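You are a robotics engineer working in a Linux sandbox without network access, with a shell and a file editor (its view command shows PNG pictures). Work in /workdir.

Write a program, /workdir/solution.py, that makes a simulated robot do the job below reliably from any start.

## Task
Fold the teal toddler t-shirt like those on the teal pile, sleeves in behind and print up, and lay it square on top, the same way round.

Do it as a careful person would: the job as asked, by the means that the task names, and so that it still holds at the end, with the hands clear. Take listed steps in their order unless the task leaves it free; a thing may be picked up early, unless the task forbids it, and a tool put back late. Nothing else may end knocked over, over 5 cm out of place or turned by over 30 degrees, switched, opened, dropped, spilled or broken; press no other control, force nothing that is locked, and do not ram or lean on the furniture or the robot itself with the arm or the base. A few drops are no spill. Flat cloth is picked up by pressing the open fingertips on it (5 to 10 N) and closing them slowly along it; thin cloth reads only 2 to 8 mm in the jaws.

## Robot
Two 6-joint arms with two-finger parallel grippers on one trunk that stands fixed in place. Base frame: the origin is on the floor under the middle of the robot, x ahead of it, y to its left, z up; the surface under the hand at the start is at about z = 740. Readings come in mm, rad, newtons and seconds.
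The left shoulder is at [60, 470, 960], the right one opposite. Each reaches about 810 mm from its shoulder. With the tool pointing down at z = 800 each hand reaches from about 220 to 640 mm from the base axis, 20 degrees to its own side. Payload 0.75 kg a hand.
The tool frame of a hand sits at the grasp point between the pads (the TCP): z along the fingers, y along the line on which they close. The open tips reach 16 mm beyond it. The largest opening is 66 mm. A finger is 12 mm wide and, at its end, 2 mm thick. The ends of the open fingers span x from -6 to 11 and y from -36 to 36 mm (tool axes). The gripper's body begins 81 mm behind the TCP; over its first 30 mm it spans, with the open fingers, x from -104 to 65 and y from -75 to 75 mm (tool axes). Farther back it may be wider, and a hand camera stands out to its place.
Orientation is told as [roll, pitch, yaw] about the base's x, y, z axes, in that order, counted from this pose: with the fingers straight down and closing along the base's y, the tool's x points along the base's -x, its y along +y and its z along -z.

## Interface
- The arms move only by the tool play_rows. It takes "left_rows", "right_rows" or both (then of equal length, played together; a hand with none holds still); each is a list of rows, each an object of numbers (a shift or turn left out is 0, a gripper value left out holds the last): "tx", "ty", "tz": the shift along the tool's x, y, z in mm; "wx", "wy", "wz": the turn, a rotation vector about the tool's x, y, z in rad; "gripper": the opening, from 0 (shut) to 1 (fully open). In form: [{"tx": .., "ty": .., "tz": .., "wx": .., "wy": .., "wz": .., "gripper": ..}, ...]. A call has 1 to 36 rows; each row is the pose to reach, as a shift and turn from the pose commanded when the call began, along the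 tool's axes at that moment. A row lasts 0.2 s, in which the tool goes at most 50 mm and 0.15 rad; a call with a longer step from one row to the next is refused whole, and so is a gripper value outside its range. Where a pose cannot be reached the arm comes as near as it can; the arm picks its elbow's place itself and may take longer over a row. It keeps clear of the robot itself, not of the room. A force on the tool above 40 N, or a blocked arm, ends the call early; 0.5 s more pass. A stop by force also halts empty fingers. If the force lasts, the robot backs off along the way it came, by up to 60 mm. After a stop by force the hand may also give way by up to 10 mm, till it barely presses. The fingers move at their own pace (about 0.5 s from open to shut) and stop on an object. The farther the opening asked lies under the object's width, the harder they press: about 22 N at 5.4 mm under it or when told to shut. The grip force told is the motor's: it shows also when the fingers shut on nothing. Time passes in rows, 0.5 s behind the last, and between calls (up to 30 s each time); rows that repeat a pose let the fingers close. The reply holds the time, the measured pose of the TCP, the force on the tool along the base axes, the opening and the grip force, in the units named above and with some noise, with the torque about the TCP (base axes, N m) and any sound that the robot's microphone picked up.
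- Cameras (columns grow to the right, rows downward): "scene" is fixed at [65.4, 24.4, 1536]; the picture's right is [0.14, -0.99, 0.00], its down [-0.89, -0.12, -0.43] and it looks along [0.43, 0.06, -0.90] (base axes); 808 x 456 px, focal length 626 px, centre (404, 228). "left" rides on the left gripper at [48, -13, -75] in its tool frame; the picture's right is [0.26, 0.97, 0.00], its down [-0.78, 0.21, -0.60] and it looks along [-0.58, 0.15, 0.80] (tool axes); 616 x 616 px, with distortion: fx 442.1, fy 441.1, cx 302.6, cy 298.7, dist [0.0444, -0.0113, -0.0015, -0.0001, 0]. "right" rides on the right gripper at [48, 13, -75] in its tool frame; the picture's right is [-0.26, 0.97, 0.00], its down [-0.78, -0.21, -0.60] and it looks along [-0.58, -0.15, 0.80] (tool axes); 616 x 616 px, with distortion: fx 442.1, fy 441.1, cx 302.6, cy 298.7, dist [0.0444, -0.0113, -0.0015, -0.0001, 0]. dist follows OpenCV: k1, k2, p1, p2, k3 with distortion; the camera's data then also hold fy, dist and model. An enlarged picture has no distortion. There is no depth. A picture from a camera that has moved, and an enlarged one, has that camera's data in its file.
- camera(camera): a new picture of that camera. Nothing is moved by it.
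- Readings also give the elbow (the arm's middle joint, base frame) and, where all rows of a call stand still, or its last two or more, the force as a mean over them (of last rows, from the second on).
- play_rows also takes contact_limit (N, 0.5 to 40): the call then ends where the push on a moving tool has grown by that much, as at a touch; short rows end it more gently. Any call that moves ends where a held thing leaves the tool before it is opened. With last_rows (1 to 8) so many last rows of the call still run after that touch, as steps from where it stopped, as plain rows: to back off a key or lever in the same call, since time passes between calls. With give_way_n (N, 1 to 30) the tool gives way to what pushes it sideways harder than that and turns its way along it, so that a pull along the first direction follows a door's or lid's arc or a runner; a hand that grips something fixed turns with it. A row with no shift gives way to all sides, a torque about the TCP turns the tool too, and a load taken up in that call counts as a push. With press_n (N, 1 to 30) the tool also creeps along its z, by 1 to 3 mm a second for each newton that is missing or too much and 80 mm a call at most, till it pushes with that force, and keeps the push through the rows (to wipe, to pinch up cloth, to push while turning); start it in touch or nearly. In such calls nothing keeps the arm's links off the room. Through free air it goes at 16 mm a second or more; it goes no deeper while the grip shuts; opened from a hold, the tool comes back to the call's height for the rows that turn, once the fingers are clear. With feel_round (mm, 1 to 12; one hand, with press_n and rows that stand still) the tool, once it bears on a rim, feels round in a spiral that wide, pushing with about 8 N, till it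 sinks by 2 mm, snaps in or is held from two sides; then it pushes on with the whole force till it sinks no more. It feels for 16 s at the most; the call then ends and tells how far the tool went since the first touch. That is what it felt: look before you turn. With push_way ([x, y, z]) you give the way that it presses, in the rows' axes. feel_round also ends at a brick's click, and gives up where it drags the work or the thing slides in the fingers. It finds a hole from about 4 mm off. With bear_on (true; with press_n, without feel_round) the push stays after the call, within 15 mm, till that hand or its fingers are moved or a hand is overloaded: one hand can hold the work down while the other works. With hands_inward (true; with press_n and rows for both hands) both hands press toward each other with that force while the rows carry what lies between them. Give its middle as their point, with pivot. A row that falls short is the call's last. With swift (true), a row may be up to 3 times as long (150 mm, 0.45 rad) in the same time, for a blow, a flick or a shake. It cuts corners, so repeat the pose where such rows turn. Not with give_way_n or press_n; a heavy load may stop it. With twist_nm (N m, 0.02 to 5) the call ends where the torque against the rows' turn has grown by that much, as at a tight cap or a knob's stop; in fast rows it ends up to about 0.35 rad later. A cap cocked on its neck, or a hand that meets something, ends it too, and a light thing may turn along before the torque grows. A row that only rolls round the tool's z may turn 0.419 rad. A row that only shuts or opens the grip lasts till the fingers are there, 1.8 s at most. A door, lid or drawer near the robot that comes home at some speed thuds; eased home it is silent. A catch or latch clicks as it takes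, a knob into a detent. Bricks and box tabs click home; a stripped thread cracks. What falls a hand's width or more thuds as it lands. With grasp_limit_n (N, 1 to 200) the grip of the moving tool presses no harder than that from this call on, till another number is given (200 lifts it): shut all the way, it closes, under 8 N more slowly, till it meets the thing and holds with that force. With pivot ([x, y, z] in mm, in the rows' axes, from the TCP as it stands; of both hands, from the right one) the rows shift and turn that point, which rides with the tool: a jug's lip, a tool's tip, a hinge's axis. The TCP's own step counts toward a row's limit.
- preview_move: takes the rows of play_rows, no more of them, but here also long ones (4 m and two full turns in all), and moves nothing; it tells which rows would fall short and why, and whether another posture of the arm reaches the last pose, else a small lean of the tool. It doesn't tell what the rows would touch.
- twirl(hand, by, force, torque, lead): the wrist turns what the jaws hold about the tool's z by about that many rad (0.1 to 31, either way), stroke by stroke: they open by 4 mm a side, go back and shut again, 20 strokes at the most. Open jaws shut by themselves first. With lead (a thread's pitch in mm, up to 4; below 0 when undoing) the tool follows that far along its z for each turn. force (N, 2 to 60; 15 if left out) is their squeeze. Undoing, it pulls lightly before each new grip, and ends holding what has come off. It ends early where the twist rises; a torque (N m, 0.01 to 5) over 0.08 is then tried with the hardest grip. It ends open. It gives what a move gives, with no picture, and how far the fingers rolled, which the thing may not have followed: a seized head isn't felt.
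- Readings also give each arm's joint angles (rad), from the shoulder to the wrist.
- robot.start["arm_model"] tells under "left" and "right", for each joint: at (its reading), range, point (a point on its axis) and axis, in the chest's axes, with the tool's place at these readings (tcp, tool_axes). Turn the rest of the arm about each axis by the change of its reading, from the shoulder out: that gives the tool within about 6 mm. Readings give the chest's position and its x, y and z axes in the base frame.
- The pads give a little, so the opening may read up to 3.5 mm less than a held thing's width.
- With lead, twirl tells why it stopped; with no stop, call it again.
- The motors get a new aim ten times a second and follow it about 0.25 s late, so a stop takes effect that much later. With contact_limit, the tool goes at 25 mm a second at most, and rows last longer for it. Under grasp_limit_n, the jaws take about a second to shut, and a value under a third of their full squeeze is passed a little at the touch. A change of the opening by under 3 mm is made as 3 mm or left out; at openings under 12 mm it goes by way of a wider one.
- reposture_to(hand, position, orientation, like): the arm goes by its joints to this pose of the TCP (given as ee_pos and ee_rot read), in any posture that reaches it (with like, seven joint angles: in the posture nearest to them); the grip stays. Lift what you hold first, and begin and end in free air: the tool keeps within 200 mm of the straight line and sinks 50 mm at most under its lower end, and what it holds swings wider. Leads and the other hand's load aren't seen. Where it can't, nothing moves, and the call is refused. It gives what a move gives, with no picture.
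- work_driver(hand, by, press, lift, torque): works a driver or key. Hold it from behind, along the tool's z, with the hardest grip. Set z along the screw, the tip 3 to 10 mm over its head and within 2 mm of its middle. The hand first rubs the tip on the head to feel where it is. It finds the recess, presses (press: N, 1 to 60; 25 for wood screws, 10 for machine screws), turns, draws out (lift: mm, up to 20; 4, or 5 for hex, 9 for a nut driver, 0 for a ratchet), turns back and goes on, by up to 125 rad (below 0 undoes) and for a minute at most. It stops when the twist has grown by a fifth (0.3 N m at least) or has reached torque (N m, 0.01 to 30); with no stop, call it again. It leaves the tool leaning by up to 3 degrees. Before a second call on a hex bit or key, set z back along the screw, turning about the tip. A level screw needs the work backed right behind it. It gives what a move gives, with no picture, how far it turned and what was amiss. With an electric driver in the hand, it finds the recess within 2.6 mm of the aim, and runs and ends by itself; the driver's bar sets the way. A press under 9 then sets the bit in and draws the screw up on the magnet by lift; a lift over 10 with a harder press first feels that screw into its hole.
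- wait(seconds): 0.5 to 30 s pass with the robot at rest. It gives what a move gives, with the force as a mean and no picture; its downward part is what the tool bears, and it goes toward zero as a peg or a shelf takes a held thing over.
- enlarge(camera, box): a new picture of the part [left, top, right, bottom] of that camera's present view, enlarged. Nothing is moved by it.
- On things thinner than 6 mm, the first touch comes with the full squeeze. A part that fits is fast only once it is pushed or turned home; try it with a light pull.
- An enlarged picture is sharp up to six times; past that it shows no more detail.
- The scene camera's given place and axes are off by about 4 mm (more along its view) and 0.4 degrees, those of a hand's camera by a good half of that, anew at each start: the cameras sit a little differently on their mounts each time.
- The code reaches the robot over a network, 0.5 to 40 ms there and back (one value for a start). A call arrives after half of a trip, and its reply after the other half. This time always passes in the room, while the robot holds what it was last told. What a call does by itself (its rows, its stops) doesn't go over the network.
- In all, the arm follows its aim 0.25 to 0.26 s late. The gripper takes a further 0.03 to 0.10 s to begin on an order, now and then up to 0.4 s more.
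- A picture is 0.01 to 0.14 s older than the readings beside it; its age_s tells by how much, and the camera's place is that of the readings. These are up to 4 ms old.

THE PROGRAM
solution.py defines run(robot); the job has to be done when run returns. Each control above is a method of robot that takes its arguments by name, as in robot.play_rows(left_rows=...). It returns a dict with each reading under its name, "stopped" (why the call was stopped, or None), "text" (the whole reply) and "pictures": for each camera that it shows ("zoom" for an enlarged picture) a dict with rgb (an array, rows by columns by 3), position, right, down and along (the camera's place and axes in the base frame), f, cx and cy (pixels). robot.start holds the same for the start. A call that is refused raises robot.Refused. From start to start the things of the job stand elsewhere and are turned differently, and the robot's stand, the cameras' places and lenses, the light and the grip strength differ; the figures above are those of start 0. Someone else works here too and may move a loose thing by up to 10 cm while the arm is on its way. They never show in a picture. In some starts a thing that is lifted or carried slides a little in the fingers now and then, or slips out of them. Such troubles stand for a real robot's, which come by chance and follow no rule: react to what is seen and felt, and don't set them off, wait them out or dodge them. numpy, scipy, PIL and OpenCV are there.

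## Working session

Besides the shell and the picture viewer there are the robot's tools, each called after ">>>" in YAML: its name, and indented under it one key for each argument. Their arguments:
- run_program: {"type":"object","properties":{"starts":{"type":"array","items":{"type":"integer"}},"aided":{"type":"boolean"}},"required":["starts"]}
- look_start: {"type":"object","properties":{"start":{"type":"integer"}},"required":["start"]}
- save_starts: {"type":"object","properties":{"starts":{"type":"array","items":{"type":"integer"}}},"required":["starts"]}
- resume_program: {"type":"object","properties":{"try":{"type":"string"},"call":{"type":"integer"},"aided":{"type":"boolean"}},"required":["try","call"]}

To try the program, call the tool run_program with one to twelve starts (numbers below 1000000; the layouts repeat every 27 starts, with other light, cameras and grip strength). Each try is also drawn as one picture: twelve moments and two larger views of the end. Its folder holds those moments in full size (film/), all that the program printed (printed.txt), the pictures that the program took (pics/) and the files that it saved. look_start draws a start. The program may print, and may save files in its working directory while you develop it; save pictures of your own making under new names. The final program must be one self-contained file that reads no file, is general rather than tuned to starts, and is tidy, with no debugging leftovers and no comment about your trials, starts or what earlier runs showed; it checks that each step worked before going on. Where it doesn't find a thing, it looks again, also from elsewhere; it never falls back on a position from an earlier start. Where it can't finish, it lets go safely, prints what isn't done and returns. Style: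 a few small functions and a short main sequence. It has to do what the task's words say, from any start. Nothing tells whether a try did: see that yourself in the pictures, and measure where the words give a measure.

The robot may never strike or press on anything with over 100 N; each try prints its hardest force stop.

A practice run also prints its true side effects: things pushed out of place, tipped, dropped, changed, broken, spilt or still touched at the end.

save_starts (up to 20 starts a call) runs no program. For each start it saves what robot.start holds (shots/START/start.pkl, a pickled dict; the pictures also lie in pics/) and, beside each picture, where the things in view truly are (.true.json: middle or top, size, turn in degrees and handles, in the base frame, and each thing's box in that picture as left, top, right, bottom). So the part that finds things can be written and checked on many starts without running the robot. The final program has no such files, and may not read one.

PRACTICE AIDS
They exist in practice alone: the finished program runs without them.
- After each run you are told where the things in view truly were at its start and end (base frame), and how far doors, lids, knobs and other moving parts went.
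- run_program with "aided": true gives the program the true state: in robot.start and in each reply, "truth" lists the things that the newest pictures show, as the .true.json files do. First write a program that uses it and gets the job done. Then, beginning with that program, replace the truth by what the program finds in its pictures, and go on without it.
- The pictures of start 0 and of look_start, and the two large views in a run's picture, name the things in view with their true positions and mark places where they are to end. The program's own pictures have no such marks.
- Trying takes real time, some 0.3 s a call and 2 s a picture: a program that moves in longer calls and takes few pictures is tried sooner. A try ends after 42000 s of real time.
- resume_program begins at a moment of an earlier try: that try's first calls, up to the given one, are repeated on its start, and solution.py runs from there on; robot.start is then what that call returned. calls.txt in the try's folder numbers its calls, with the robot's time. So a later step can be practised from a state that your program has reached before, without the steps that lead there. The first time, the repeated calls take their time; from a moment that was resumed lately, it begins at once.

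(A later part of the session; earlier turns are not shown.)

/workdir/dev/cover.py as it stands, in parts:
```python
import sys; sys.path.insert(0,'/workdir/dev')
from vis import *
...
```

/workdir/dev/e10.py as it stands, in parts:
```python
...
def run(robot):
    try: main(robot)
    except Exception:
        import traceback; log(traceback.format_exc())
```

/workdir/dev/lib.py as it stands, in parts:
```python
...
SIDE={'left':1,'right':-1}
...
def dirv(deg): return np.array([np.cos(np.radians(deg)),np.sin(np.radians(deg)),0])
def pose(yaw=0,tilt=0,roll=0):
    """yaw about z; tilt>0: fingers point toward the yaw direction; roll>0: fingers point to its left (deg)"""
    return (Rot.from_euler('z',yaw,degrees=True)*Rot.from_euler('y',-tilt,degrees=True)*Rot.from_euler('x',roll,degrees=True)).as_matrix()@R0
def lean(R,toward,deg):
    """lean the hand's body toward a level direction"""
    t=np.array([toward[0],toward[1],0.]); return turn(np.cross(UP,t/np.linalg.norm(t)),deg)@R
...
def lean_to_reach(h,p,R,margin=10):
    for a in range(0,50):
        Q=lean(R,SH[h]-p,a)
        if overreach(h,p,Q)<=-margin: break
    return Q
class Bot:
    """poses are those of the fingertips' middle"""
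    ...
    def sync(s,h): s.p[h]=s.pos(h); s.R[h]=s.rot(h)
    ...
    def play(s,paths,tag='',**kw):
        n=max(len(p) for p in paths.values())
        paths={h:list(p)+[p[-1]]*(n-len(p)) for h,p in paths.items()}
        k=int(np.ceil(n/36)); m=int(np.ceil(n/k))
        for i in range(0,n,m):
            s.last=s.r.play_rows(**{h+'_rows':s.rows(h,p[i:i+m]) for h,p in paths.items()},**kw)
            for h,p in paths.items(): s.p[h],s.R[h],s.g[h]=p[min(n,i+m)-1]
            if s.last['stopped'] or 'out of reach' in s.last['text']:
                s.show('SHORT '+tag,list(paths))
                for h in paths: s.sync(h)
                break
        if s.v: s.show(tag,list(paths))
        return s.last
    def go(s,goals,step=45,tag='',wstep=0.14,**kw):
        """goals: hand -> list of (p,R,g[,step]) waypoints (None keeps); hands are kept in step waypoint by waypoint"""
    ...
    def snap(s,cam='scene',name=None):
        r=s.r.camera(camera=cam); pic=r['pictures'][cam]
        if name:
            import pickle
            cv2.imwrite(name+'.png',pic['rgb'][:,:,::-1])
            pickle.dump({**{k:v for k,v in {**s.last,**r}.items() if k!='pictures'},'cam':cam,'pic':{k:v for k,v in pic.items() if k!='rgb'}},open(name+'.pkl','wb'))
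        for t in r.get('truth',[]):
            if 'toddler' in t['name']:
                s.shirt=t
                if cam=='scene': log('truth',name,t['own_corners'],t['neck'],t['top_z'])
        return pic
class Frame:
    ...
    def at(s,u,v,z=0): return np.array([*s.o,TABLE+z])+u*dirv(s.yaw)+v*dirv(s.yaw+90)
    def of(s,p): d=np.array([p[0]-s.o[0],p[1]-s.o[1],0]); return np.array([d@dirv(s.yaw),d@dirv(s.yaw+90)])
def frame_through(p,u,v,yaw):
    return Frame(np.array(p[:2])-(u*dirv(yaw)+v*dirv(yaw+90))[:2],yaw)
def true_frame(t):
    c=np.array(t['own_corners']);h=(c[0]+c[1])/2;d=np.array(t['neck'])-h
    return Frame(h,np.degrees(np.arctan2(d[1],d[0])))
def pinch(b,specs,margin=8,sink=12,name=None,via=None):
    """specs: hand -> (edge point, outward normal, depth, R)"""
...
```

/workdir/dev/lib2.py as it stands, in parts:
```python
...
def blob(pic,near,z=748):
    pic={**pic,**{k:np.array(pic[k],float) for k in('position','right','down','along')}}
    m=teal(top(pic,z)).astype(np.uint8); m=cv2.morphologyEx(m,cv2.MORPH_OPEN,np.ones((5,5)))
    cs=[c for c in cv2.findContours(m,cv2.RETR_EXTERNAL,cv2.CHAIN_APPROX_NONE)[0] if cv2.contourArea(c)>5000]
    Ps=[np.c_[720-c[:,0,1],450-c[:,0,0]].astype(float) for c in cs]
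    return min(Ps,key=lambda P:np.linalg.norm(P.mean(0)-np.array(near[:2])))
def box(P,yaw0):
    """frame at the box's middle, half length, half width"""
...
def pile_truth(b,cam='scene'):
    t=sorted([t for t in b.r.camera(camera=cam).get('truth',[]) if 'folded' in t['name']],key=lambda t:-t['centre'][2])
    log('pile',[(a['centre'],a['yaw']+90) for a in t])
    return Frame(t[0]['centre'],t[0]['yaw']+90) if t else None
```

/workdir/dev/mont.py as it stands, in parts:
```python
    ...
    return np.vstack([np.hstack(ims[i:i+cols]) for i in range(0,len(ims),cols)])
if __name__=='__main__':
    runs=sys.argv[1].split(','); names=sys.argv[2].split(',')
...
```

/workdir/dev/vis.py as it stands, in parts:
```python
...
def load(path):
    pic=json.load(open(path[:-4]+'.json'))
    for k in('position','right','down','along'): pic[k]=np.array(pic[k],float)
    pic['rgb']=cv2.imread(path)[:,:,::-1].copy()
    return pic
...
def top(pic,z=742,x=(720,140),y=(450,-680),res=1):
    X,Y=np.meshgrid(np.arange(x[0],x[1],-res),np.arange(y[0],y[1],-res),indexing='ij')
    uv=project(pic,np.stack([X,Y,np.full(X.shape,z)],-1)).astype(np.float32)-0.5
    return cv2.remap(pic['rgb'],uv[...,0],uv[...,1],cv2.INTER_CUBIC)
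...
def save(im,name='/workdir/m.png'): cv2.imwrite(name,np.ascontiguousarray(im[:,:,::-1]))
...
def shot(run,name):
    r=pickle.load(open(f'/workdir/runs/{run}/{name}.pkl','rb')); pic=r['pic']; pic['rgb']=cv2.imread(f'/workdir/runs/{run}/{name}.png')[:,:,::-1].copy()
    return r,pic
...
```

```bash
cd /workdir; cut -c1-260 runs/016_start13/log.txt | grep -vE "^(truth|above|away)"; echo; cut -c1-260 runs/017_start40/log.txt | grep -E "^(SHORT|box|neck)"; cat > dev/grid.py <<'E'
import sys; sys.path.insert(0,'/workdir/dev')
from vis import *
import os,glob
def tile(run,n,size,cx,cy,half,z=748):
    z=785 if n in('placed','back','laid','there') else z
    if not os.path.exists(f'/workdir/runs/{run}/{n}.pkl'): im=np.zeros((size,size,3),np.uint8)
    else:
        r,p=shot(run,n)
        if r['cam']=='scene':
            t=[t for t in r.get('truth',[]) if 'toddler' in t['name']]
            if cx is None: x,y=t[0]['centre'][:2] if t else (400,0)
            else: x,y=cx,cy
            im=top(p,z,(x+half,x-half),(y+half,y-half),2*half/size)
        else: im=p['rgb'][::-1,::-1]
    im=cv2.resize(np.ascontiguousarray(im),(size,size),interpolation=cv2.INTER_AREA)
    cv2.putText(im,run.split('start')[-1]+' '+n,(4,14),0,0.5,(255,255,0),1)
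    return im
if __name__=='__main__':
    a=sys.argv
    if a[2]=='all': runs=sorted([os.path.basename(d) for d in glob.glob(f'/workdir/runs/{a[1]}_start*')],key=lambda s:int(s.split('start')[-1]))
    else: runs=[f'{i}_start{s}' for i in a[1].split(',') for s in a[2].split(',') if os.path.exists(f'/workdir/runs/{i}_start{s}')]
    names=a[3].split(','); cols=int(a[4]); size=int(a[5]); half=int(a[6]) if len(a)>6 else 230
    cx,cy=(float(a[7]),float(a[8])) if len(a)>8 else (None,None)
    ims=[tile(r,n,size,cx,cy,half) for r in runs for n in names]
    while len(ims)%cols: ims.append(np.zeros_like(ims[0]))
    save(np.vstack([np.hstack(ims[i:i+cols]) for i in range(0,len(ims),cols)]))
E
python3 dev/grid.py 016,017 13,40 half,turn1,turn2,ready 4 400 170
```

```text
strip [259.5  18. ] -1.2140334746701813 86.0
press t=33.8 left cmd=[272.  88. 728.] err=[ 4.8 -2.3 15.7] rerr=[-1.2 -1.8 -0.1] F=[-5.3, 10.6, 21.7] gap=34.9 gf=0.0  
press t=33.8 right cmd=[263. -48. 728.] err=[10.3 -9.6 10.5] rerr=[-0.6 -1.7  0.1] F=[-8.9, -21.6, 28.5] gap=34.2 gf=1.1  
SHORT pinch t=34.9 left cmd=[289.  87. 728.] err=[-4.2 -5.9 17. ] rerr=[-1.7 -2.4  0. ] F=[5.7, -5.9, 4.2] gap=7.8 gf=4.7 stopped in row 4 (right hand): the force on the tool passed its limit at 40 N (the readings are from after the stop); the commanded pose i
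SHORT pinch t=34.9 right cmd=[280. -48. 728.] err=[-1.6 -3.3 10.8] rerr=[-0.  -2.4 -0. ] F=[7.1, 8.7, -0.9] gap=34.3 gf=0.1 stopped in row 4 (right hand): the force on the tool passed its limit at 40 N (the readings are from after the stop); the commanded pose
pinch t=34.9 left cmd=[285.  81. 745.] err=[0. 0. 0.] rerr=[0. 0. 0.] F=[5.7, -5.9, 4.2] gap=7.8 gf=4.7 stopped in row 4 (right hand): the force on the tool passed its limit at 40 N (the readings are from after the stop); the commanded pose is now the measured
pinch t=34.9 right cmd=[278. -52. 739.] err=[0. 0. 0.] rerr=[0. 0. 0.] F=[7.1, 8.7, -0.9] gap=34.3 gf=0.1 stopped in row 4 (right hand): the force on the tool passed its limit at 40 N (the readings are from after the stop); the commanded pose is now the measur
raise t=38.5 left cmd=[297.  95. 940.] err=[ -4.1   3.8 -13.1] rerr=[ 1.3  1.  -0.1] F=[0.5, -1.3, -8.6] gap=3.6 gf=28.1  
raise t=38.5 right cmd=[294. -61. 940.] err=[ -3.8  -3.4 -13.8] rerr=[-1.8  1.2  0.9] F=[-0.7, 1.4, -7.7] gap=3.4 gf=33.0  
neck [292.68858834  -5.80002225]
over t=42.2 left cmd=[526.  85. 762.] err=[-4.1 -1.7  2.6] rerr=[-0.1  0.2  0. ] F=[-18.1, 13.4, 3.1] gap=3.6 gf=28.7  
over t=42.2 right cmd=[522. -71. 762.] err=[-4.9  5.   1.4] rerr=[-0.   0.6  0.6] F=[-17.3, -11.9, 1.9] gap=3.4 gf=33.1  
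rel t=49.7 left cmd=[506. 290. 860.] err=[ -8.1  -1.8 -14. ] rerr=[ 0.2  1.9 -0.1] F=[14.3, -5.5, -3.2] gap=21.6 gf=0.0  
rel t=49.7 right cmd=[ 502. -278.  860.] err=[ -3.2   3.6 -18.4] rerr=[-0.3  2.3  0.8] F=[15.1, 3.9, -3.6] gap=22.4 gf=0.0  
SHORT press t=51.5 left cmd=[427.  52. 730.] err=[  4.6  25.1 106. ] rerr=[-0.3 -0.  -5.2] F=[-9.3, 11.3, 0.5] gap=49.5 gf=0.0  left hand out of reach, approached as far as the arm can: row 6 (row 6: joint 6 at its end (1 is at the shoulder); short by 25.0 mm 
SHORT press t=51.5 right cmd=[515. -36. 730.] err=[ -2.8  -2.6 106.1] rerr=[-1.3  2.   0. ] F=[-19.5, -15.1, -0.3] gap=49.8 gf=0.1  left hand out of reach, approached as far as the arm can: row 6 (row 6: joint 6 at its end (1 is at the shoulder); short by 25.0
press t=51.5 left cmd=[432.  77. 836.] err=[0. 0. 0.] rerr=[0. 0. 0.] F=[-9.3, 11.3, 0.5] gap=49.5 gf=0.0  left hand out of reach, approached as far as the arm can: row 6 (row 6: joint 6 at its end (1 is at the shoulder); short by 25.0 mm and 0.087 rad)
press t=51.5 right cmd=[512. -39. 836.] err=[0. 0. 0.] rerr=[0. 0. 0.] F=[-19.5, -15.1, -0.3] gap=49.8 gf=0.1  left hand out of reach, approached as far as the arm can: row 6 (row 6: joint 6 at its end (1 is at the shoulder); short by 25.0 mm and 0.087 rad)
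SHORT slide t=56.6 left cmd=[434.  54. 730.] err=[ 1.7 -5.5 17.2] rerr=[-1.9 -0.1 11.1] F=[-13.6, 8.2, 15.8] gap=49.6 gf=0.0  right hand out of reach, approached as far as the arm can: row 23 (row 23: joint 6 at its end (1 is at the shoulder); short by 3.0 mm 
SHORT slide t=56.6 right cmd=[346. -34. 730.] err=[37.4 -0.9 12.9] rerr=[ 2.  -1.8 11.3] F=[11.9, 5.6, 14.0] gap=49.1 gf=0.0  right hand out of reach, approached as far as the arm can: row 23 (row 23: joint 6 at its end (1 is at the shoulder); short by 3.0 mm 
slide t=56.6 left cmd=[436.  48. 747.] err=[0. 0. 0.] rerr=[0. 0. 0.] F=[-13.6, 8.2, 15.8] gap=49.6 gf=0.0  right hand out of reach, approached as far as the arm can: row 23 (row 23: joint 6 at its end (1 is at the shoulder); short by 3.0 mm and 0.035 rad)
slide t=56.6 right cmd=[384. -35. 743.] err=[0. 0. 0.] rerr=[0. 0. 0.] F=[11.9, 5.6, 14.0] gap=49.1 gf=0.0  right hand out of reach, approached as far as the arm can: row 23 (row 23: joint 6 at its end (1 is at the shoulder); short by 3.0 mm and 0.035 rad)
SHORT up t=57.3 left cmd=[434.  54. 830.] err=[  2.   -2.9 -82.5] rerr=[-1.1 -0.3  7.5] F=[-12.5, 8.1, 12.9] gap=49.5 gf=0.0  right hand out of reach, approached as far as the arm can: row 1 (row 1: joint 6 at its end (1 is at the shoulder); short by 11.0 mm a
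SHORT up t=57.3 right cmd=[346. -34. 830.] err=[ 35.4  -0.7 -87.1] rerr=[ 2.  -1.8 11.5] F=[12.1, 6.4, 12.0] gap=49.3 gf=0.0  right hand out of reach, approached as far as the arm can: row 1 (row 1: joint 6 at its end (1 is at the shoulder); short by 11.0 mm a
up t=57.3 left cmd=[436.  51. 747.] err=[0. 0. 0.] rerr=[0. 0. 0.] F=[-12.5, 8.1, 12.9] gap=49.5 gf=0.0  right hand out of reach, approached as far as the arm can: row 1 (row 1: joint 6 at its end (1 is at the shoulder); short by 11.0 mm and 0.052 rad)
up t=57.3 right cmd=[382. -35. 743.] err=[0. 0. 0.] rerr=[0. 0. 0.] F=[12.1, 6.4, 12.0] gap=49.3 gf=0.0  right hand out of reach, approached as far as the arm can: row 1 (row 1: joint 6 at its end (1 is at the shoulder); short by 11.0 mm and 0.052 rad)
box [386.  59.] -85.2 L 175 W 155
SHORT press t=62.9 left cmd=[342. 103. 730.] err=[  0.4  50.8 103.5] rerr=[ 2.   1.5 -6.8] F=[-6.5, 8.1, 3.0] gap=49.5 gf=0.1  left hand out of reach, approached as far as the arm can: row 10 (row 10: joint 6 at its end (1 is at the shoulder); short by 12.0 mm
SHORT press t=62.9 right cmd=[430.  15. 730.] err=[-26.  -42.5  93.1] rerr=[-4.5  3.  -4. ] F=[-13.6, -14.7, 0.9] gap=49.3 gf=0.1  left hand out of reach, approached as far as the arm can: row 10 (row 10: joint 6 at its end (1 is at the shoulder); short by 12.
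press t=62.9 left cmd=[342. 154. 834.] err=[0. 0. 0.] rerr=[0. 0. 0.] F=[-6.5, 8.1, 3.0] gap=49.5 gf=0.1  left hand out of reach, approached as far as the arm can: row 10 (row 10: joint 6 at its end (1 is at the shoulder); short by 12.0 mm and 0.035 rad)
press t=62.9 right cmd=[404. -27. 823.] err=[0. 0. 0.] rerr=[0. 0. 0.] F=[-13.6, -14.7, 0.9] gap=49.3 gf=0.1  left hand out of reach, approached as far as the arm can: row 10 (row 10: joint 6 at its end (1 is at the shoulder); short by 12.0 mm and 0.035 rad)
SHORT slide t=64.8 left cmd=[432. 210. 730.] err=[-81.3 -86.7  22. ] rerr=[ 0.3  1.1 89. ] F=[-5.6, 7.8, 6.4] gap=49.3 gf=0.0  left hand out of reach, approached as far as the arm can: row 7 (row 7: joint 6 at its end (1 is at the shoulder); short by 8.0 mm an
SHORT slide t=64.8 right cmd=[338. 130. 730.] err=[  88.3 -122.1   13. ] rerr=[-4.6 -3.1 89.9] F=[-15.4, -17.5, 5.3] gap=49.3 gf=0.1  left hand out of reach, approached as far as the arm can: row 7 (row 7: joint 6 at its end (1 is at the shoulder); short by 8.
slide t=64.8 left cmd=[351. 123. 752.] err=[0. 0. 0.] rerr=[0. 0. 0.] F=[-5.6, 7.8, 6.4] gap=49.3 gf=0.0  left hand out of reach, approached as far as the arm can: row 7 (row 7: joint 6 at its end (1 is at the shoulder); short by 8.0 mm and 0.017 rad)
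slide t=64.8 right cmd=[426.   8. 743.] err=[0. 0. 0.] rerr=[0. 0. 0.] F=[-15.4, -17.5, 5.3] gap=49.3 gf=0.1  left hand out of reach, approached as far as the arm can: row 7 (row 7: joint 6 at its end (1 is at the shoulder); short by 8.0 mm and 0.017 rad)
SHORT up t=67.2 left cmd=[432. 210. 830.] err=[-22.1 -28.2 -72.7] rerr=[-0.1  0.3 22.2] F=[-10.2, 5.9, 2.9] gap=49.5 gf=0.1  right hand out of reach, approached as far as the arm can: row 9 (row 9: joint 6 at its end (1 is at the shoulder); short by 5.0 mm and
SHORT up t=67.2 right cmd=[338. 130. 830.] err=[ 26.9 -33.  -76.9] rerr=[-0.2 -0.8 25.2] F=[-9.8, -21.5, 4.3] gap=49.3 gf=0.1  right hand out of reach, approached as far as the arm can: row 9 (row 9: joint 6 at its end (1 is at the shoulder); short by 5.0 mm a
up t=67.2 left cmd=[410. 182. 757.] err=[0. 0. 0.] rerr=[0. 0. 0.] F=[-10.2, 5.9, 2.9] gap=49.5 gf=0.1  right hand out of reach, approached as far as the arm can: row 9 (row 9: joint 6 at its end (1 is at the shoulder); short by 5.0 mm and 0.035 rad)
up t=67.2 right cmd=[365.  97. 753.] err=[0. 0. 0.] rerr=[0. 0. 0.] F=[-9.8, -21.5, 4.3] gap=49.3 gf=0.1  right hand out of reach, approached as far as the arm can: row 9 (row 9: joint 6 at its end (1 is at the shoulder); short by 5.0 mm and 0.035 rad)
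box [374. 125.] -171.0 L 169 W 168
down t=72.5 right cmd=[ 334. -410.  768.] err=[-0.6  6.4  5.2] rerr=[ 1.  -0.9 -0. ] F=[-1.5, -0.5, 22.8] gap=30.9 gf=2.2  
drag t=77.6 right cmd=[345. -50. 870.] err=[ -6.1  -2.6 -21.8] rerr=[-1.7  1.2  0.1] F=[-0.1, -1.5, -6.3] gap=30.4 gf=0.0  
pile [([342.0, -64.0, 770.0], 15.0), ([346.0, -55.0, 750.0], 13.0)]
box [361.  20.] -101.2 L 221 W 147
SHORT above t=82.3 left cmd=[285. -61. 754.] err=[ 23.  264.3 118.7] rerr=[  1.8   3.4 -41.4] F=[-4.8, 7.7, 2.2] gap=40.5 gf=0.1  left hand out of reach, approached as far as the arm can: row 6 (row 6: joint 6 at its end (1 is at the shoulder); short by 11.0 m
SHORT above t=82.3 right cmd=[402. -84. 754.] err=[ -41.1 -173.1  120.6] rerr=[ -2.9  -1.1 -40. ] F=[-8.3, -5.9, 0.1] gap=40.5 gf=0.1  left hand out of reach, approached as far as the arm can: row 6 (row 6: joint 6 at its end (1 is at the shoulder); short by 1
SHORT press t=83.2 left cmd=[284. -65. 799.] err=[ 24.6 259.6  71. ] rerr=[-0.3  0.2 -0.2] F=[-6.2, 7.6, 1.8] gap=40.5 gf=0.0  left hand out of reach, approached as far as the arm can: row 2 (row 2: joint 6 at its end (1 is at the shoulder); short by 12.0 mm a
SHORT press t=83.2 right cmd=[403. -81. 800.] err=[ -40.6 -163.3   68.3] rerr=[-0.1  0.3  0.6] F=[-7.7, -6.1, 1.5] gap=40.5 gf=0.1  left hand out of reach, approached as far as the arm can: row 2 (row 2: joint 6 at its end (1 is at the shoulder); short by 12.0
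press t=83.2 left cmd=[309. 194. 870.] err=[0. 0. 0.] rerr=[0. 0. 0.] F=[-6.2, 7.6, 1.8] gap=40.5 gf=0.0  left hand out of reach, approached as far as the arm can: row 2 (row 2: joint 6 at its end (1 is at the shoulder); short by 12.0 mm and 0.017 rad)
press t=83.2 right cmd=[ 362. -244.  868.] err=[0. 0. 0.] rerr=[0. 0. 0.] F=[-7.7, -6.1, 1.5] gap=40.5 gf=0.1  left hand out of reach, approached as far as the arm can: row 2 (row 2: joint 6 at its end (1 is at the shoulder); short by 12.0 mm and 0.017 rad)
Traceback (most recent call last):
  File "solution.py", line 226, in run
    try: main(robot)
         ~~~~^^^^^^^
  File "solution.py", line 219, in main
    flip(b,E,L-8,W,P,d=(30,30,38,38)[k%4],inset=(14,20,14,20)[k%4],ln=(20,0,0,20)[k%4])
    ~~~~^^^^^^^^^^^^^^^^^^^^^^^^^^^^^^^^^^^^^^^^^^^^^^^^^^^^^^^^^^^^^^^^^^^^^^^^^^^^^^^
  File "solution.py", line 193, in flip
    pinch(b,both(lambda h,s:(G.at(L,-s*v0),n,d,Rs[h])),margin=12)
    ~~~~~^^^^^^^^^^^^^^^^^^^^^^^^^^^^^^^^^^^^^^^^^^^^^^^^^^^^^^^^
  File "solution.py", line 106, in pinch
    b.play({h:[(mid[h]-sink*UP-n*k*(d+margin)/2,R,g*(d+margin)) for k,g in((.25,.75),(.5,.5),(.75,.25),(1,0),(1,0))] for h,(e,n,d,R) in specs.items()},tag='pinch')
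    ~~~~~~^^^^^^^^^^^^^^^^^^^^^^^^^^^^^^^^^^^^^^^^^^^^^^^^^^^^^^^^^^^^^^^^^^^^^^^^^^^^^^^^^^^^^^^^^^^^^^^^^^^^^^^^^^^^^^^^^^^^^^^^^^^^^^^^^^^^^^^^^^^^^^^^^^^^^^^^^
  File "solution.py", line 53, in play
    s.last=s.r.play_rows(**{h+'_rows':s.rows(h,p[i:i+m]) for h,p in paths.items()},**kw)
           ~~~~~~~~~~~~~^^^^^^^^^^^^^^^^^^^^^^^^^^^^^^^^^^^^^^^^^^^^^^^^^^^^^^^^^^^^^^^^
Refused: row 1 steps farther than a row can; nothing moved


neck [293.50172542  -1.11228437]
SHORT press t=57.0 left cmd=[431.  61. 730.] err=[  9.9  23.6 106.3] rerr=[ 0.1 -0.7 -4.2] F=[-9.6, 11.1, -0.8] gap=50.2 gf=0.0  left hand out of reach, approached as far as the arm can: row 6 (row 6: joint 6 at its end (1 is at the shoulder); short by 23.0 mm
SHORT press t=57.0 right cmd=[519. -27. 730.] err=[ 5.9 -9.7 98.5] rerr=[-2.8  0.4 -0.8] F=[-20.9, -14.5, -0.2] gap=49.7 gf=0.1  left hand out of reach, approached as far as the arm can: row 6 (row 6: joint 6 at its end (1 is at the shoulder); short by 23.0 mm
SHORT slide t=62.7 left cmd=[434.  54. 730.] err=[ 1.3 -2.4 17.3] rerr=[-1.5 -0.1 10.8] F=[-14.1, 9.6, 14.5] gap=50.0 gf=1.0  right hand out of reach, approached as far as the arm can: row 23 (row 23: joint 6 at its end (1 is at the shoulder); short by 3.0 mm 
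SHORT slide t=62.7 right cmd=[346. -34. 730.] err=[35.3 -3.6 13.2] rerr=[ 1.7 -1.4 11.2] F=[10.8, 6.7, 11.4] gap=49.4 gf=0.0  right hand out of reach, approached as far as the arm can: row 23 (row 23: joint 6 at its end (1 is at the shoulder); short by 3.0 mm 
SHORT up t=63.4 left cmd=[434.  54. 830.] err=[  0.7  -1.7 -82.5] rerr=[-1.2 -0.2  7.3] F=[-11.7, 8.1, 11.1] gap=49.7 gf=0.0  right hand out of reach, approached as far as the arm can: row 1 (row 1: joint 6 at its end (1 is at the shoulder); short by 12.0 mm a
SHORT up t=63.4 right cmd=[346. -34. 830.] err=[ 34.4  -3.3 -86.6] rerr=[ 1.7 -1.4 11.3] F=[10.9, 5.9, 9.3] gap=49.4 gf=0.0  right hand out of reach, approached as far as the arm can: row 1 (row 1: joint 6 at its end (1 is at the shoulder); short by 12.0 mm an
box [392.  42.] -101.6 L 187 W 157
SHORT press t=69.0 left cmd=[349.  86. 730.] err=[ -1.7  60.6 107.3] rerr=[ 2.3  1.1 -7.6] F=[-6.4, 7.5, 2.6] gap=49.7 gf=0.1  left hand out of reach, approached as far as the arm can: row 10 (row 10: joint 6 at its end (1 is at the shoulder); short by 19.0 mm
SHORT press t=69.0 right cmd=[436.  -2. 730.] err=[-20.9 -41.9  96.9] rerr=[-3.9  2.7 -3.8] F=[-14.2, -16.1, 0.6] gap=47.2 gf=0.1  left hand out of reach, approached as far as the arm can: row 10 (row 10: joint 6 at its end (1 is at the shoulder); short by 19.
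SHORT slide t=70.4 left cmd=[419. 222. 730.] err=[-67.9 -93.3  67.1] rerr=[ 1.6  0.4 71.2] F=[-5.3, 8.5, 3.5] gap=49.7 gf=0.0  left hand out of reach, approached as far as the arm can: row 4 (row 4: joint 6 at its end (1 is at the shoulder); short by 16.0 mm a
SHORT slide t=70.4 right cmd=[351. 118. 730.] err=[  71.7 -140.4   48.4] rerr=[-2.5  1.1 74.5] F=[-14.2, -15.3, 3.4] gap=50.2 gf=0.0  left hand out of reach, approached as far as the arm can: row 4 (row 4: joint 6 at its end (1 is at the shoulder); short by 16
SHORT up t=72.9 left cmd=[419. 222. 830.] err=[ -6.5 -12.8 -66.2] rerr=[-0.7  0.1  7. ] F=[-11.0, 5.6, 2.8] gap=49.7 gf=0.1  right hand out of reach, approached as far as the arm can: row 10 (row 10: joint 6 at its end (1 is at the shoulder); short by 6.0 mm a
SHORT up t=72.9 right cmd=[351. 118. 830.] err=[  9.9 -15.7 -68.6] rerr=[0.3 0.  9.8] F=[-11.3, -21.6, 3.9] gap=50.2 gf=0.1  right hand out of reach, approached as far as the arm can: row 10 (row 10: joint 6 at its end (1 is at the shoulder); short by 6.0 mm a
box [389.  20.] -145.9 L 162 W 187
box [371.  21.] -102.2 L 320 W 173
SHORT above t=87.8 left cmd=[ 276. -105.  754.] err=[ 28.6 294.1 123.1] rerr=[  2.1   3.5 -42.4] F=[-6.3, 7.1, 1.3] gap=40.5 gf=0.0  left hand out of reach, approached as far as the arm can: row 7 (row 7: joint 6 at its end (1 is at the shoulder); short by 45.
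SHORT above t=87.8 right cmd=[ 406. -133.  754.] err=[ -39.5 -138.8  112.7] rerr=[ -2.6  -0.9 -36.6] F=[-9.5, -4.7, -0.6] gap=40.0 gf=0.1  left hand out of reach, approached as far as the arm can: row 7 (row 7: joint 6 at its end (1 is at the shoulder); short 
SHORT press t=88.8 left cmd=[ 275. -110.  801.] err=[ 29.9 290.2  73.5] rerr=[-0.1 -0.1 -0.5] F=[-5.5, 8.0, 0.5] gap=40.5 gf=0.1  left hand out of reach, approached as far as the arm can: row 2 (row 2: joint 6 at its end (1 is at the shoulder); short by 11.0 m
SHORT press t=88.8 right cmd=[ 407. -131.  796.] err=[ -38.6 -131.5   65.9] rerr=[ 0.1 -0.1  0.8] F=[-8.9, -5.4, 1.6] gap=42.9 gf=0.1  left hand out of reach, approached as far as the arm can: row 2 (row 2: joint 6 at its end (1 is at the shoulder); short by 1
```

View /workdir/m.png

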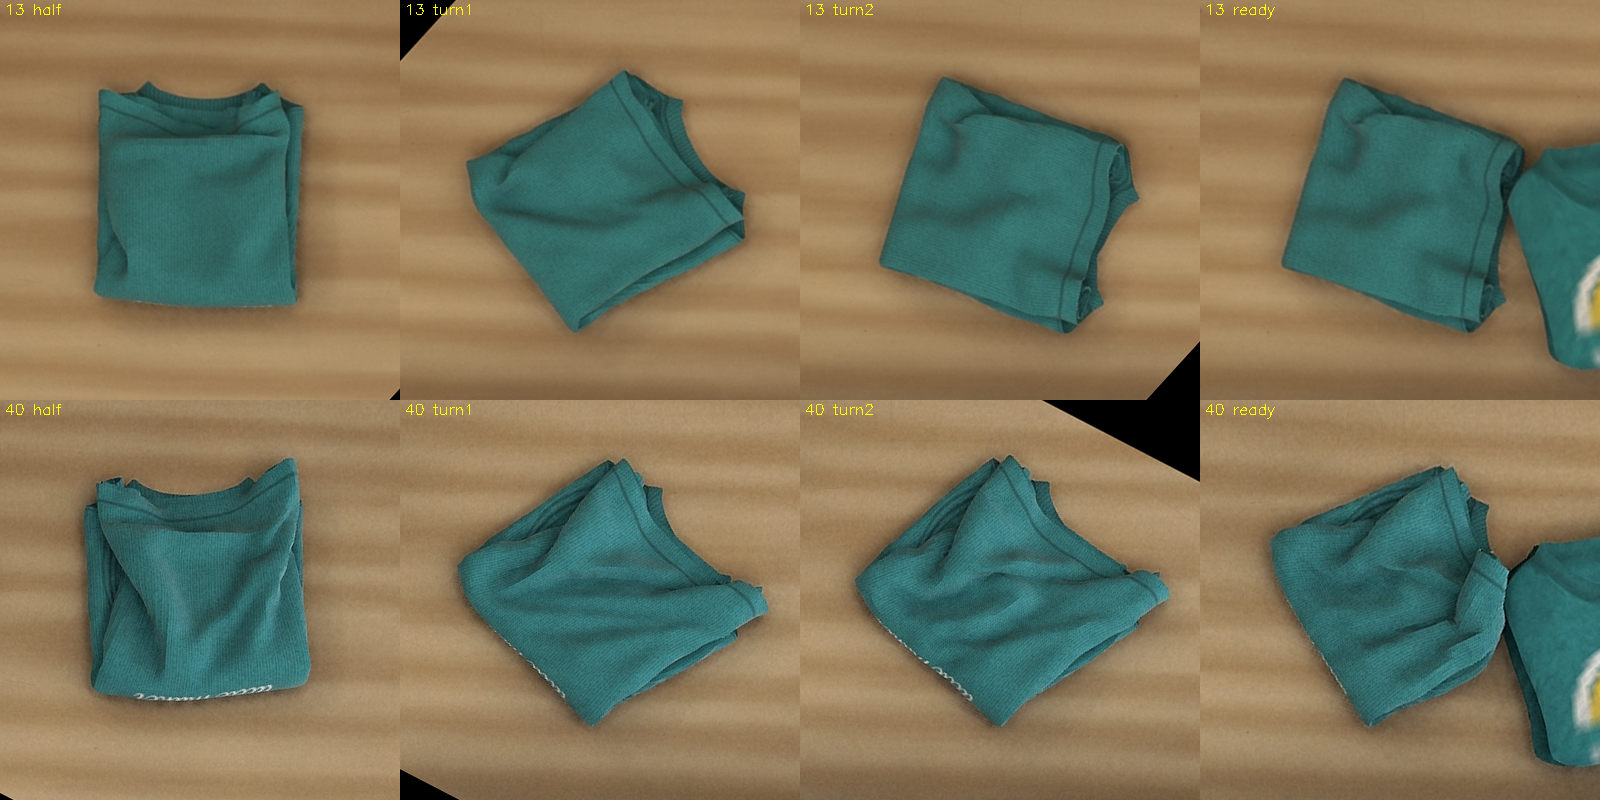

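```bash
cd /workdir; python3 - <<'E'
import pickle,numpy as np
for s in (0,13,40):
  try: st=pickle.load(open(f'shots/{s}/start.pkl','rb'))
  except Exception: continue
  for h in('left','right'):
    m=st['arm_model'][h]
    if s==0 or h=='right':
      print(s,h); 
      for k,v in m.items(): print('  ',k,v if s==0 or k in('range',) else '')
  print([k for k in st], st['chest position'],st['chest axes'])
import glob
print(np.array([pickle.load(open(f,'rb'))['chest position'] for f in glob.glob('shots/*/start.pkl')]).std(0))
print(np.array([pickle.load(open(f,'rb'))['arm_model']['right']['point'][0] for f in glob.glob('shots/*/start.pkl')]).std(0))
E
grep -h "^above" runs/016_start13/log.txt | head -2 | cut -c1-200
```

```text
0 left
   at [0.64996, 0.18483, 0.0, 1.43867, 0.00122, 1.52943, 0.64856]
   range [[-3.05433, 3.05433], [-1.81514, 1.22173], [0.0, 0.0], [0.03491, 3.10669], [-3.05433, 3.05433], [-1.8326, 2.19911], [-3.05433, 3.05433]]
   point [[60.0, 470.0, -48.0], [60.0, 470.0, 0.0], [60.0, 470.0, 0.0], [150.5, 401.2, 284.0], [309.5, 280.4, 273.4], [389.0, 219.9, 268.2], [388.0, 220.6, 163.4]]
   axis [[0.0, 0.0, -1.0], [0.6051, 0.7961, 0.0], [0.0, 0.0, 0.0], [0.6051, 0.7961, 0.0], [-0.795, 0.6043, 0.0526], [0.6051, 0.7962, -0.0012], [0.0097, -0.0059, 0.9999]]
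   slides [False, False, False, False, False, False, False]
   tcp [387.1, 221.1, 68.4]
   tool_axes [[-1.0, 0.0004, 0.0089], [0.0004, 1.0, 0.0059], [-0.0089, 0.0059, -0.9999]]
0 right
   at [0.92625, 0.39916, 0.0, 1.28945, 0.0007, 1.46485, 0.92188]
   range [[-3.05433, 3.05433], [-1.81514, 1.22173], [0.0, 0.0], [0.03491, 3.10669], [-3.05433, 3.05433], [-1.8326, 2.19911], [-3.05433, 3.05433]]
   point [[60.0, -470.0, -48.1], [60.0, -470.0, 0.0], [60.0, -470.0, 0.0], [163.0, -332.9, 253.3], [282.3, -174.2, 229.8], [342.0, -94.8, 218.1], [341.2, -95.7, 113.3]]
   axis [[0.0, 0.0, 1.0], [-0.7994, 0.6008, 0.0], [0.0, 0.0, 0.0], [-0.7994, 0.6008, 0.0], [0.5966, 0.7939, -0.1174], [-0.7994, 0.6009, 0.0007], [-0.0077, -0.0089, -0.9999]]
   slides [False, False, False, False, False, False, False]
   tcp [340.5, -96.6, 18.3]
   tool_axes [[-1.0, -0.0035, 0.0069], [-0.0036, 1.0, -0.0089], [-0.0069, -0.0089, -0.9999]]
['stopped', 'text', 'clock', 'left_ee_pos', 'left_ee_rot', 'left_contact_force', 'left_ft_torque', 'left_finger_gap', 'left_gripper_force', 'left_joint angles', 'left_elbow', 'right_ee_pos', 'right_ee_rot', 'right_contact_force', 'right_ft_torque', 'right_finger_gap', 'right_gripper_force', 'right_joint angles', 'right_elbow', 'chest position', 'chest axes', 'pictures', 'arm_model'] [0.0, 0.1, 959.9] [[1.0, 0.0004, 0.0], [-0.0004, 1.0, 0.0], [0.0, 0.0, 1.0]]
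13 right
   at 
   range [[-3.05433, 3.05433], [-1.81514, 1.22173], [0.0, 0.0], [0.03491, 3.10669], [-3.05433, 3.05433], [-1.8326, 2.19911], [-3.05433, 3.05433]]
   point 
   axis 
   slides 
   tcp 
   tool_axes 
['stopped', 'text', 'clock', 'left_ee_pos', 'left_ee_rot', 'left_contact_force', 'left_ft_torque', 'left_finger_gap', 'left_gripper_force', 'left_joint angles', 'left_elbow', 'right_ee_pos', 'right_ee_rot', 'right_contact_force', 'right_ft_torque', 'right_finger_gap', 'right_gripper_force', 'right_joint angles', 'right_elbow', 'chest position', 'chest axes', 'pictures', 'arm_model'] [0.0, -0.1, 959.8] [[1.0, 0.0, 0.0], [0.0, 1.0, 0.0], [0.0, 0.0, 1.0]]
[0.11451574 0.08766519 0.11063168]
[0.         0.         0.04913518]
above t=32.6 left cmd=[270.  94. 754.] err=[-1.9  6.1  3.1] rerr=[ 0.6 -0.7 -0.1] F=[-4.6, 7.7, 5.3] gap=35.0 gf=0.0  
above t=32.6 right cmd=[267. -58. 754.] err=[  4.  -10.3  -3.7] rerr=[-1.6 -1.2 -0.2] F=[-3.3, -7.2, 4.4] gap=33.8 gf=0.0  
```

```bash
cd /workdir; cat > dev/kin.py <<'E'
import numpy as np
SH={'left':np.array([60,470,960.]),'right':np.array([60,-470,960.])}
def joints(h,tip,R):
    """az, q2, q3, q4, q5, q6 (deg) on the start's branch"""
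    w=tip-216*R[:,2]-SH[h]; az=np.arctan2(w[1],w[0]); r=np.hypot(w[0],w[1]); d=np.hypot(r,w[2])
    c=(306**2+d*d-300**2)/(2*306*d)
    if c>1: return None
    up=np.arctan2(r,w[2])-np.arccos(c); e=np.array([np.cos(az),np.sin(az),0]); z=np.array([0,0,1.])
    E=306*(np.sin(up)*e+np.cos(up)*z); f=(w-E)/300; a=np.cross(z,e); dn=np.cross(a,f)
    t=R[:,2]; q5=np.arccos(t@f); q4=np.arctan2(t@a,t@dn)
    a2=np.cross(f,t); a2/=np.linalg.norm(a2)
    q6=np.arctan2(np.cross(a2,R[:,1])@t,a2@R[:,1])
    return np.degrees([az,up-0.196,np.arccos(np.clip(E@f/306,-1,1)),q4,q5,q6])
BODY=np.array([[x,y,z] for x in(-104,-50,0,65) for y in(-75,0,75) for z in(-97,-127)]+[[85,y,-95] for y in(-30,30)]+[[x,y,-160] for x in(-104,40) for y in(-40,40)]+[[0,y,0] for y in(-36,36)],float)
class Check:
    def __init__(s): s.worst={}; s.prev={}
    def note(s,k,v,tag):
        if k not in s.worst or v<s.worst[k][0]: s.worst[k]=(round(float(v),1),tag)
    def row(s,P,tag):
        for h,(p,R) in P.items():
            q=joints(h,p,R)
            if q is None: s.note(h+' reach',-99,tag); continue
            s.note(h+' q2',70-q[1],tag); s.note(h+' q5',126-q[4],tag); s.note(h+' q5min',q[4],tag)
            if h in s.prev: q[5]+=360*np.round((s.prev[h][5]-q[5])/360)
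            s.note(h+' roll',175-abs(q[5]),tag); s.prev[h]=q
            B=p+BODY@R.T; s.note(h+' plate',np.max([B[:,0]-180,B[:,2]-850],0).min(),tag); s.note(h+' table',B[:-2,2].min()-740,tag)
        A,B=[p+BODY@R.T for p,R in P.values()]; n=P['left'][0]-P['right'][0]; n[2]=0; n/=np.linalg.norm(n)
        s.note('hands',(A@n).min()-(B@n).max(),tag)
if __name__=='__main__':
    import pickle; from scipy.spatial.transform import Rotation as Rot
    for s in(0,1):
      st=pickle.load(open(f'/workdir/shots/{s}/start.pkl','rb'))
      for h in SH:
        R=Rot.from_euler('xyz',st[h+'_ee_rot']).as_matrix()@np.diag([-1,1,-1]); print(joints(h,np.array(st[h+'_ee_pos'])+16*R[:,2],R).round(1),np.degrees(st[h+'_joint angles']).round(1))
E
python3 dev/kin.py; python3 - <<'E'
import pickle,glob,numpy as np
S=[pickle.load(open(f,'rb')) for f in glob.glob('/workdir/shots/*/start.pkl')]
for h in('left','right'):
    P=np.array([s[h+'_ee_pos'] for s in S]); print(P.min(0),P.max(0)); P=np.array([s[h+'_ee_rot'] for s in S]); print(P.min(0),P.max(0))
E
```

```text
[-37.2  10.5  71.2  -0.   87.6 -37.2] [37.2 10.6  0.  82.4  0.1 87.6 37.2]
[53.1 22.9 62.6  0.  84.  52.9] [53.1 22.9  0.  73.9  0.  83.9 52.8]
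[-50.8  10.4  66.2   0.1  92.8 -50.6] [50.7 10.5  0.  77.4  0.  92.9 50.6]
[44.3 23.3 68.2 -0.1 78.1 44.2] [44.3 23.3  0.  79.3  0.  78.1 44.2]
[273.1  29.6 968.2] [ 463.8  408.3 1070.7]
[ 0.002  0.005 -0.003] [0.014 0.012 0.002]
[ 262.  -359.8  946.1] [ 447.9  -42.6 1074.6]
[-0.014  0.002  0.   ] [-0.004  0.012  0.004]
```

```bash
cd /workdir; cat > dev/e11.py <<'E'
import os
def both(f): return {h:f(h,s) for h,s in SIDE.items()}
def inward(F,h,s,tilt=16): return pose((F.yaw+90)%180-90+s*90,-tilt)
def fold_sleeve(b,F,h,along=45,d=26,du=4,top=42,ext=89,step=25):
    s=SIDE[h]
    e=np.array([217,188])+along*np.array([0.846,0.533]); n=np.array([-0.533,0.846]); m=e-n*d
    pinch(b,{h:(F.at(e[0],s*e[1]),n[0]*dirv(F.yaw)+s*n[1]*dirv(F.yaw+90),d,pose(F.yaw+s*32,0,-s*2))})
    v0=m[1]; v1=2*ext-v0+12
    way=[]
    for k,z in((0,.18),(.12,.62),(.3,.9),(.5,1),(.7,.9),(.88,.55),(1,.18)):
        P=F.at(m[0]+du*k,s*(v0+(v1-v0)*k),max(12,z*top))
        way.append((P,lean_to_reach(h,P,pose(F.yaw+s*(32-64*k))),0,step))
    b.go({h:way},tag='fold',wstep=0.15)
    P=way[-1][0]-s*35*dirv(F.yaw+90-s*32)+3*UP; R=lean_to_reach(h,P,pose(F.yaw-s*32))
    b.go({h:[(None,None,22),(P,R,None,15),(P+60*UP,R,None),([380,s*330,930],pose(0),40)]},tag='rel')
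def half(b,F,v0=78,rise=210,sweep=25,gap=22,over=0):
    d=26; n=-dirv(F.yaw)
    Rs=both(lambda h,s:lean(inward(F,h,s),n,2))
    pinch(b,both(lambda h,s:(F.at(0,s*v0),n,d,Rs[h])))
    b.go(both(lambda h,s:[(F.at(u,s*(v0+2),z),None,0,st) for u,z,st in((d,12,25),(d+10,70,25),(d+10,rise,20))]),tag='raise')
    b.snap('scene','raised')
    if not b.dry: log('neck',F.of(b.shirt['neck']))
    neck=493-rise; u1=neck-d-2+over; u0=d+10
    way=both(lambda h,s:[])
    for k,z in((.1,175),(.3,150),(.6,112),(.85,62),(1,22)):
        for h,s in SIDE.items():
            P=F.at(u0+(u1-u0)*k,s*(v0+2),z); way[h].append((P,lean_to_reach(h,P,Rs[h]),0,20))
    b.go(way,tag='over')
    w={}
    for h,s in SIDE.items():
        P=F.at(u1+sweep,s*(v0+8),20); R=lean_to_reach(h,P,Rs[h])
        w[h]=[(None,None,gap),(P,R,None,15),(P+60*UP,R,None),(P+130*UP+[-100,s*250,0],Rs[h],None)]
    b.go(w,tag='rel')
    return Frame(F.at(neck-85,0),F.yaw)
def slide(b,A,B,spots,g=50,sink=10,step=15):
    """spots: hand -> (u, v, yaw) in the frame"""
    def hand(h,k,z):
        u,v,a=spots[h]; F=Frame(A.o+k*(B.o-A.o),A.yaw+k*(B.yaw-A.yaw)); P=F.at(u,v,z)
        return P,lean_to_reach(h,P,pose(F.yaw+a,-16),margin=4),g
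    n=int(max(np.linalg.norm(hand(h,1,0)[0]-hand(h,0,0)[0]) for h in SIDE)/step+abs(B.yaw-A.yaw)/15)+1
    b.go(both(lambda h,s:[hand(h,0,90),hand(h,0,25)+(30,),hand(h,0,-sink)+(12,)]),tag='press')
    b.go(both(lambda h,s:[hand(h,k,-sink)+(25,) for k in np.linspace(0,1,n+1)[1:]]+[hand(h,1,20)+(15,),hand(h,1,90)]),tag='slide')
def turn90(b,A,B,r=62,**kw):
    a=135-A.yaw+((A.yaw+45)%90-45)
    slide(b,A,B,{'left':(*(r*dirv(a))[:2],a-28),'right':(*(-r*dirv(a))[:2],a-180+28)},**kw)
def away(b): b.go(both(lambda h,s:([340,s*400,950],pose(s*70,-10),40)),tag='away')
def drag_pile(b,A,to):
    h='right'; R=pose(-60)
    b.go({h:[(A.at(0,0,130),R,30),(A.at(0,0,55),R,30,30),(A.at(0,0,31),R,30,10)]},tag='down')
    b.go({h:[(np.array([*to,TABLE+31]),R,30,20),(np.array([*to,TABLE+130]),R,30,30)]},tag='drag')
def flip(b,G,L,W,P,d,inset,ln,sweep=25,gap=24):
    n=dirv(G.yaw); v0=W-inset; top=40
    Rs=both(lambda h,s:lean(inward(G,h,s),n,2))
    pinch(b,both(lambda h,s:(G.at(L,-s*v0),n,d,Rs[h])),margin=12)
    l=2*L-d
    b.go(both(lambda h,s:[(G.at(L-d-k*l,-s*(v0+2),z),None,0,20) for k,z in((0,15),(.1,.45*l),(.3,.8*l),(.45,l+top+35))]),tag='lift')
    zoom(b,'hang',G.o)
    Rs=both(lambda h,s:inward(P,h,s)); m=dirv(P.yaw); u1=93-d; u0=u1-l*.9
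    b.go(both(lambda h,s:[(P.at(u0,s*(v0+2),l+top+35),Rs[h],0,15)]*3),tag='carry')
    zoom(b,'there',P.o)
    def wp(h,s,u,z,k,g,st,dv=2):
        p=P.at(u,s*(v0+dv),z); return p,lean_to_reach(h,p,lean(Rs[h],m,ln*k),margin=2),g,st
    b.go(both(lambda h,s:[wp(h,s,u0+(u1-u0)*k,top+z*l+12,k,0,15) for k,z in((0,.92),(.2,.84),(.5,.62),(.8,.32),(.93,.12),(1,0))]),tag='lay')
    zoom(b,'laid',P.o)
    b.go(both(lambda h,s:[(None,None,gap),wp(h,s,u1+sweep,top+12,1,gap,12,8),wp(h,s,u1+sweep+5,top+80,.5,gap,30,15)]),tag='rel')
def measure(b,name,G,half=170):
    if b.dry: return G,90,86
    return box(blob(zoom(b,name,G.o,half),G.o),G.yaw)
def job(b,k,F,pile=None):
    h='right'
    b.go({'left':([380,330,930],pose(0),40),'right':([350,-400,1040],pose(0,-25),66)})
    if not b.dry:
        b.snap(h,'pile'); pile=pile_truth(b,h)
    home=pile
    if pile.o[1]>-390: drag_pile(b,pile,[pile.o[0],-400]); pile=Frame([pile.o[0],-400],pile.yaw)
    C=Frame([252,0],0)
    if np.linalg.norm(F.o-C.o)>20 or abs(F.yaw)>4:
        slide(b,F,C,both(lambda h,s:(175,s*105,s*90)))
        b.go(both(lambda h,s:([380,s*330,930],pose(0),40)))
        b.snap('scene','centred'); F=C if b.dry else true_frame(b.shirt); log('centred',F.o,F.yaw)
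    for h in('left','right'):
        fold_sleeve(b,F,h); b.snap('scene',h+'end')
        if h=='left' and not b.dry:
            c=np.array(b.shirt['own_corners']); d=c[3]-c[0]
            F=frame_through(c[0],0,-150,np.degrees(np.arctan2(d[1],d[0]))+np.degrees(np.arctan2(80,305)))
    W=87
    if not b.dry:
        F=frame_through(b.shirt['neck'],385,0,F.yaw); Q=np.array([F.of(p) for p in blob(b.snap('scene'),F.at(100,0),745)])
        m=(Q[:,0]>15)&(Q[:,0]<60); vl,vr=np.median(Q[m&(Q[:,1]>0),1]),np.median(Q[m&(Q[:,1]<0),1]); W=(vl-vr)/2
        F=Frame(F.at(0,(vl+vr)/2),F.yaw); log('strip',vl,vr)
    G=half(b,F,v0=W-(10,14)[k%2],sweep=(25,25,15,15)[k%4],over=(0,0,10,10)[k%4])
    G,L,W=measure(b,'half',G)
    M=Frame([385,0],G.yaw-90); turn90(b,G,M)
    away(b); M,L,W=measure(b,'turn1',M)
    E=Frame([390,175],-180); turn90(b,M,E)
    away(b); E,L,W=measure(b,'turn2',E)
    drag_pile(b,pile,[350,-60]); away(b)
    P=Frame([350,-60],pile.yaw) if b.dry else pile_truth(b); b.snap('scene','ready')
    flip(b,E,L-5,W,P,d=(30,38,30)[k%3],inset=(14,18)[k//3%2],ln=(20,0)[k//2%2])
    away(b); zoom(b,'placed',P.o)
    h='right'; R=pose(P.yaw-90,22)
    b.go({h:[(P.at(0,130,150),R,66),(P.at(0,130,10),R,66,30)]},tag='down')
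    b.go({h:[(P.at(0,0,10),R,66,12),(P.at(0,35,10),R,66),(P.at(0,50,150),R,66)]},tag='push')
    away(b); zoom(b,'back',P.at(0,-90))
    if not b.dry: pile_truth(b)
def run(robot):
    try:
        b=Bot(robot); b.dry=False; k=STARTS.index(int(os.getcwd().split('start')[-1]))
        b.scene=b.snap('scene'); b.scene={**b.scene,**{k:np.array(b.scene[k],float) for k in('position','right','down','along')}}
        job(b,k,true_frame(b.shirt))
    except Exception:
        import traceback; log(traceback.format_exc())
STARTS=[13,40,67,94,28,31,27,34,36,37,38,39]
E
python3 - <<'E'
s=open('/workdir/dev/lib.py').read()
s=s.replace("""                for h in paths: s.sync(h)
                break
""","""                raise RuntimeError(tag)
""")
open('/workdir/dev/lib.py','w').write(s)
E
cat > dev/dry.py <<'E'
import sys; sys.path.insert(0,'/workdir/dev')
from kin import Check
exec(open('/workdir/solution.py').read())
def log(*a): pass
def zoom(*a,**k): pass
class Dry(Bot):
    dry=True
    def __init__(s):
        s.p={'left':np.array([387,221,1012.]),'right':np.array([340,-96,962.])}; s.R={h:pose(0) for h in SIDE}; s.g={h:66 for h in SIDE}; s.c=Check(); s.t=0; s.n=0
    def pos(s,h): return s.p[h]
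    def snap(s,*a): pass
    def play(s,paths,tag='',**kw):
        n=max(len(p) for p in paths.values()); s.t+=n*.2+.5; s.n+=1
        for i in range(n):
            for h,p in paths.items(): s.p[h],s.R[h],s.g[h]=p[min(i,len(p)-1)]
            s.c.row({h:(s.p[h],s.R[h]) for h in SIDE},f'{s.n}{tag}')
LAY=[(236,116,-8,377,-301,-14),(228,58,2,320,-409,-4),(260,71,18,421,-275,32),(248,148,-22,463,-377,20),(252,-24,20,440,-383,16),(214,-91,11,394,-474,-3),(230,-40,-4,339,-520,29)]
for k,l in enumerate(LAY):
    b=Dry(); job(b,k,Frame(l[:2],l[2]),Frame(l[3:5],l[5])); print(l,round(b.t),{k:v for k,v in b.c.worst.items() if v[0]<6})
E
cat dev/lib.py dev/lib2.py dev/e11.py > solution.py; python3 dev/dry.py
```

```text
(236, 116, -8, 377, -301, -14) 119 {'left q2': (2.1, '38rel'), 'left plate': (1.8, '18press'), 'right q2': (-2.3, '41push'), 'right roll': (4.8, '27slide'), 'right plate': (1.8, '18press'), 'hands': (-9.8, '23press'), 'right reach': (-99.0, '35lift')}
(228, 58, 2, 320, -409, -4) 113 {'left q2': (3.3, '22slide'), 'left plate': (1.8, '16press'), 'right q2': (-6.1, '39push'), 'right roll': (4.8, '25slide'), 'right plate': (1.8, '16press'), 'hands': (-9.8, '21press'), 'right reach': (-99.0, '33lift')}
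(260, 71, 18, 421, -275, 32) 121 {'left q2': (3.3, '24slide'), 'left roll': (-18.2, '37lay'), 'left plate': (1.8, '18press'), 'right q2': (-1.7, '41push'), 'right roll': (4.8, '27slide'), 'right plate': (-6.6, '41push'), 'hands': (-9.8, '23press'), 'right reach': (-99.0, '35lift')}
(248, 148, -22, 463, -377, 20) 119 {'left q2': (3.3, '24slide'), 'left roll': (-1.2, '36carry'), 'left plate': (1.8, '18press'), 'right q2': (-3.0, '41push'), 'right roll': (4.8, '27slide'), 'right plate': (1.8, '18press'), 'hands': (-9.8, '23press'), 'right reach': (-99.0, '35lift')}
(252, -24, 20, 440, -383, 16) 119 {'left q2': (3.3, '24slide'), 'left roll': (4.4, '36carry'), 'left plate': (1.8, '18press'), 'right q2': (-1.6, '41push'), 'right roll': (4.8, '27slide'), 'right plate': (1.8, '18press'), 'hands': (-9.8, '23press'), 'right reach': (-99.0, '35lift')}
(214, -91, 11, 394, -474, -3) 114 {'left q2': (2.5, '36rel'), 'left plate': (1.8, '16press'), 'right q2': (-4.9, '39push'), 'right roll': (4.8, '25slide'), 'right plate': (1.8, '16press'), 'hands': (-9.8, '21press'), 'right reach': (-99.0, '33lift')}
(230, -40, -4, 339, -520, 29) 115 {'left q2': (3.3, '22slide'), 'left roll': (-14.0, '35lay'), 'left plate': (1.8, '16press'), 'right q2': (-1.5, '39push'), 'right roll': (4.8, '25slide'), 'right plate': (1.8, '16press'), 'hands': (-9.8, '21press'), 'right reach': (-99.0, '33lift')}
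```

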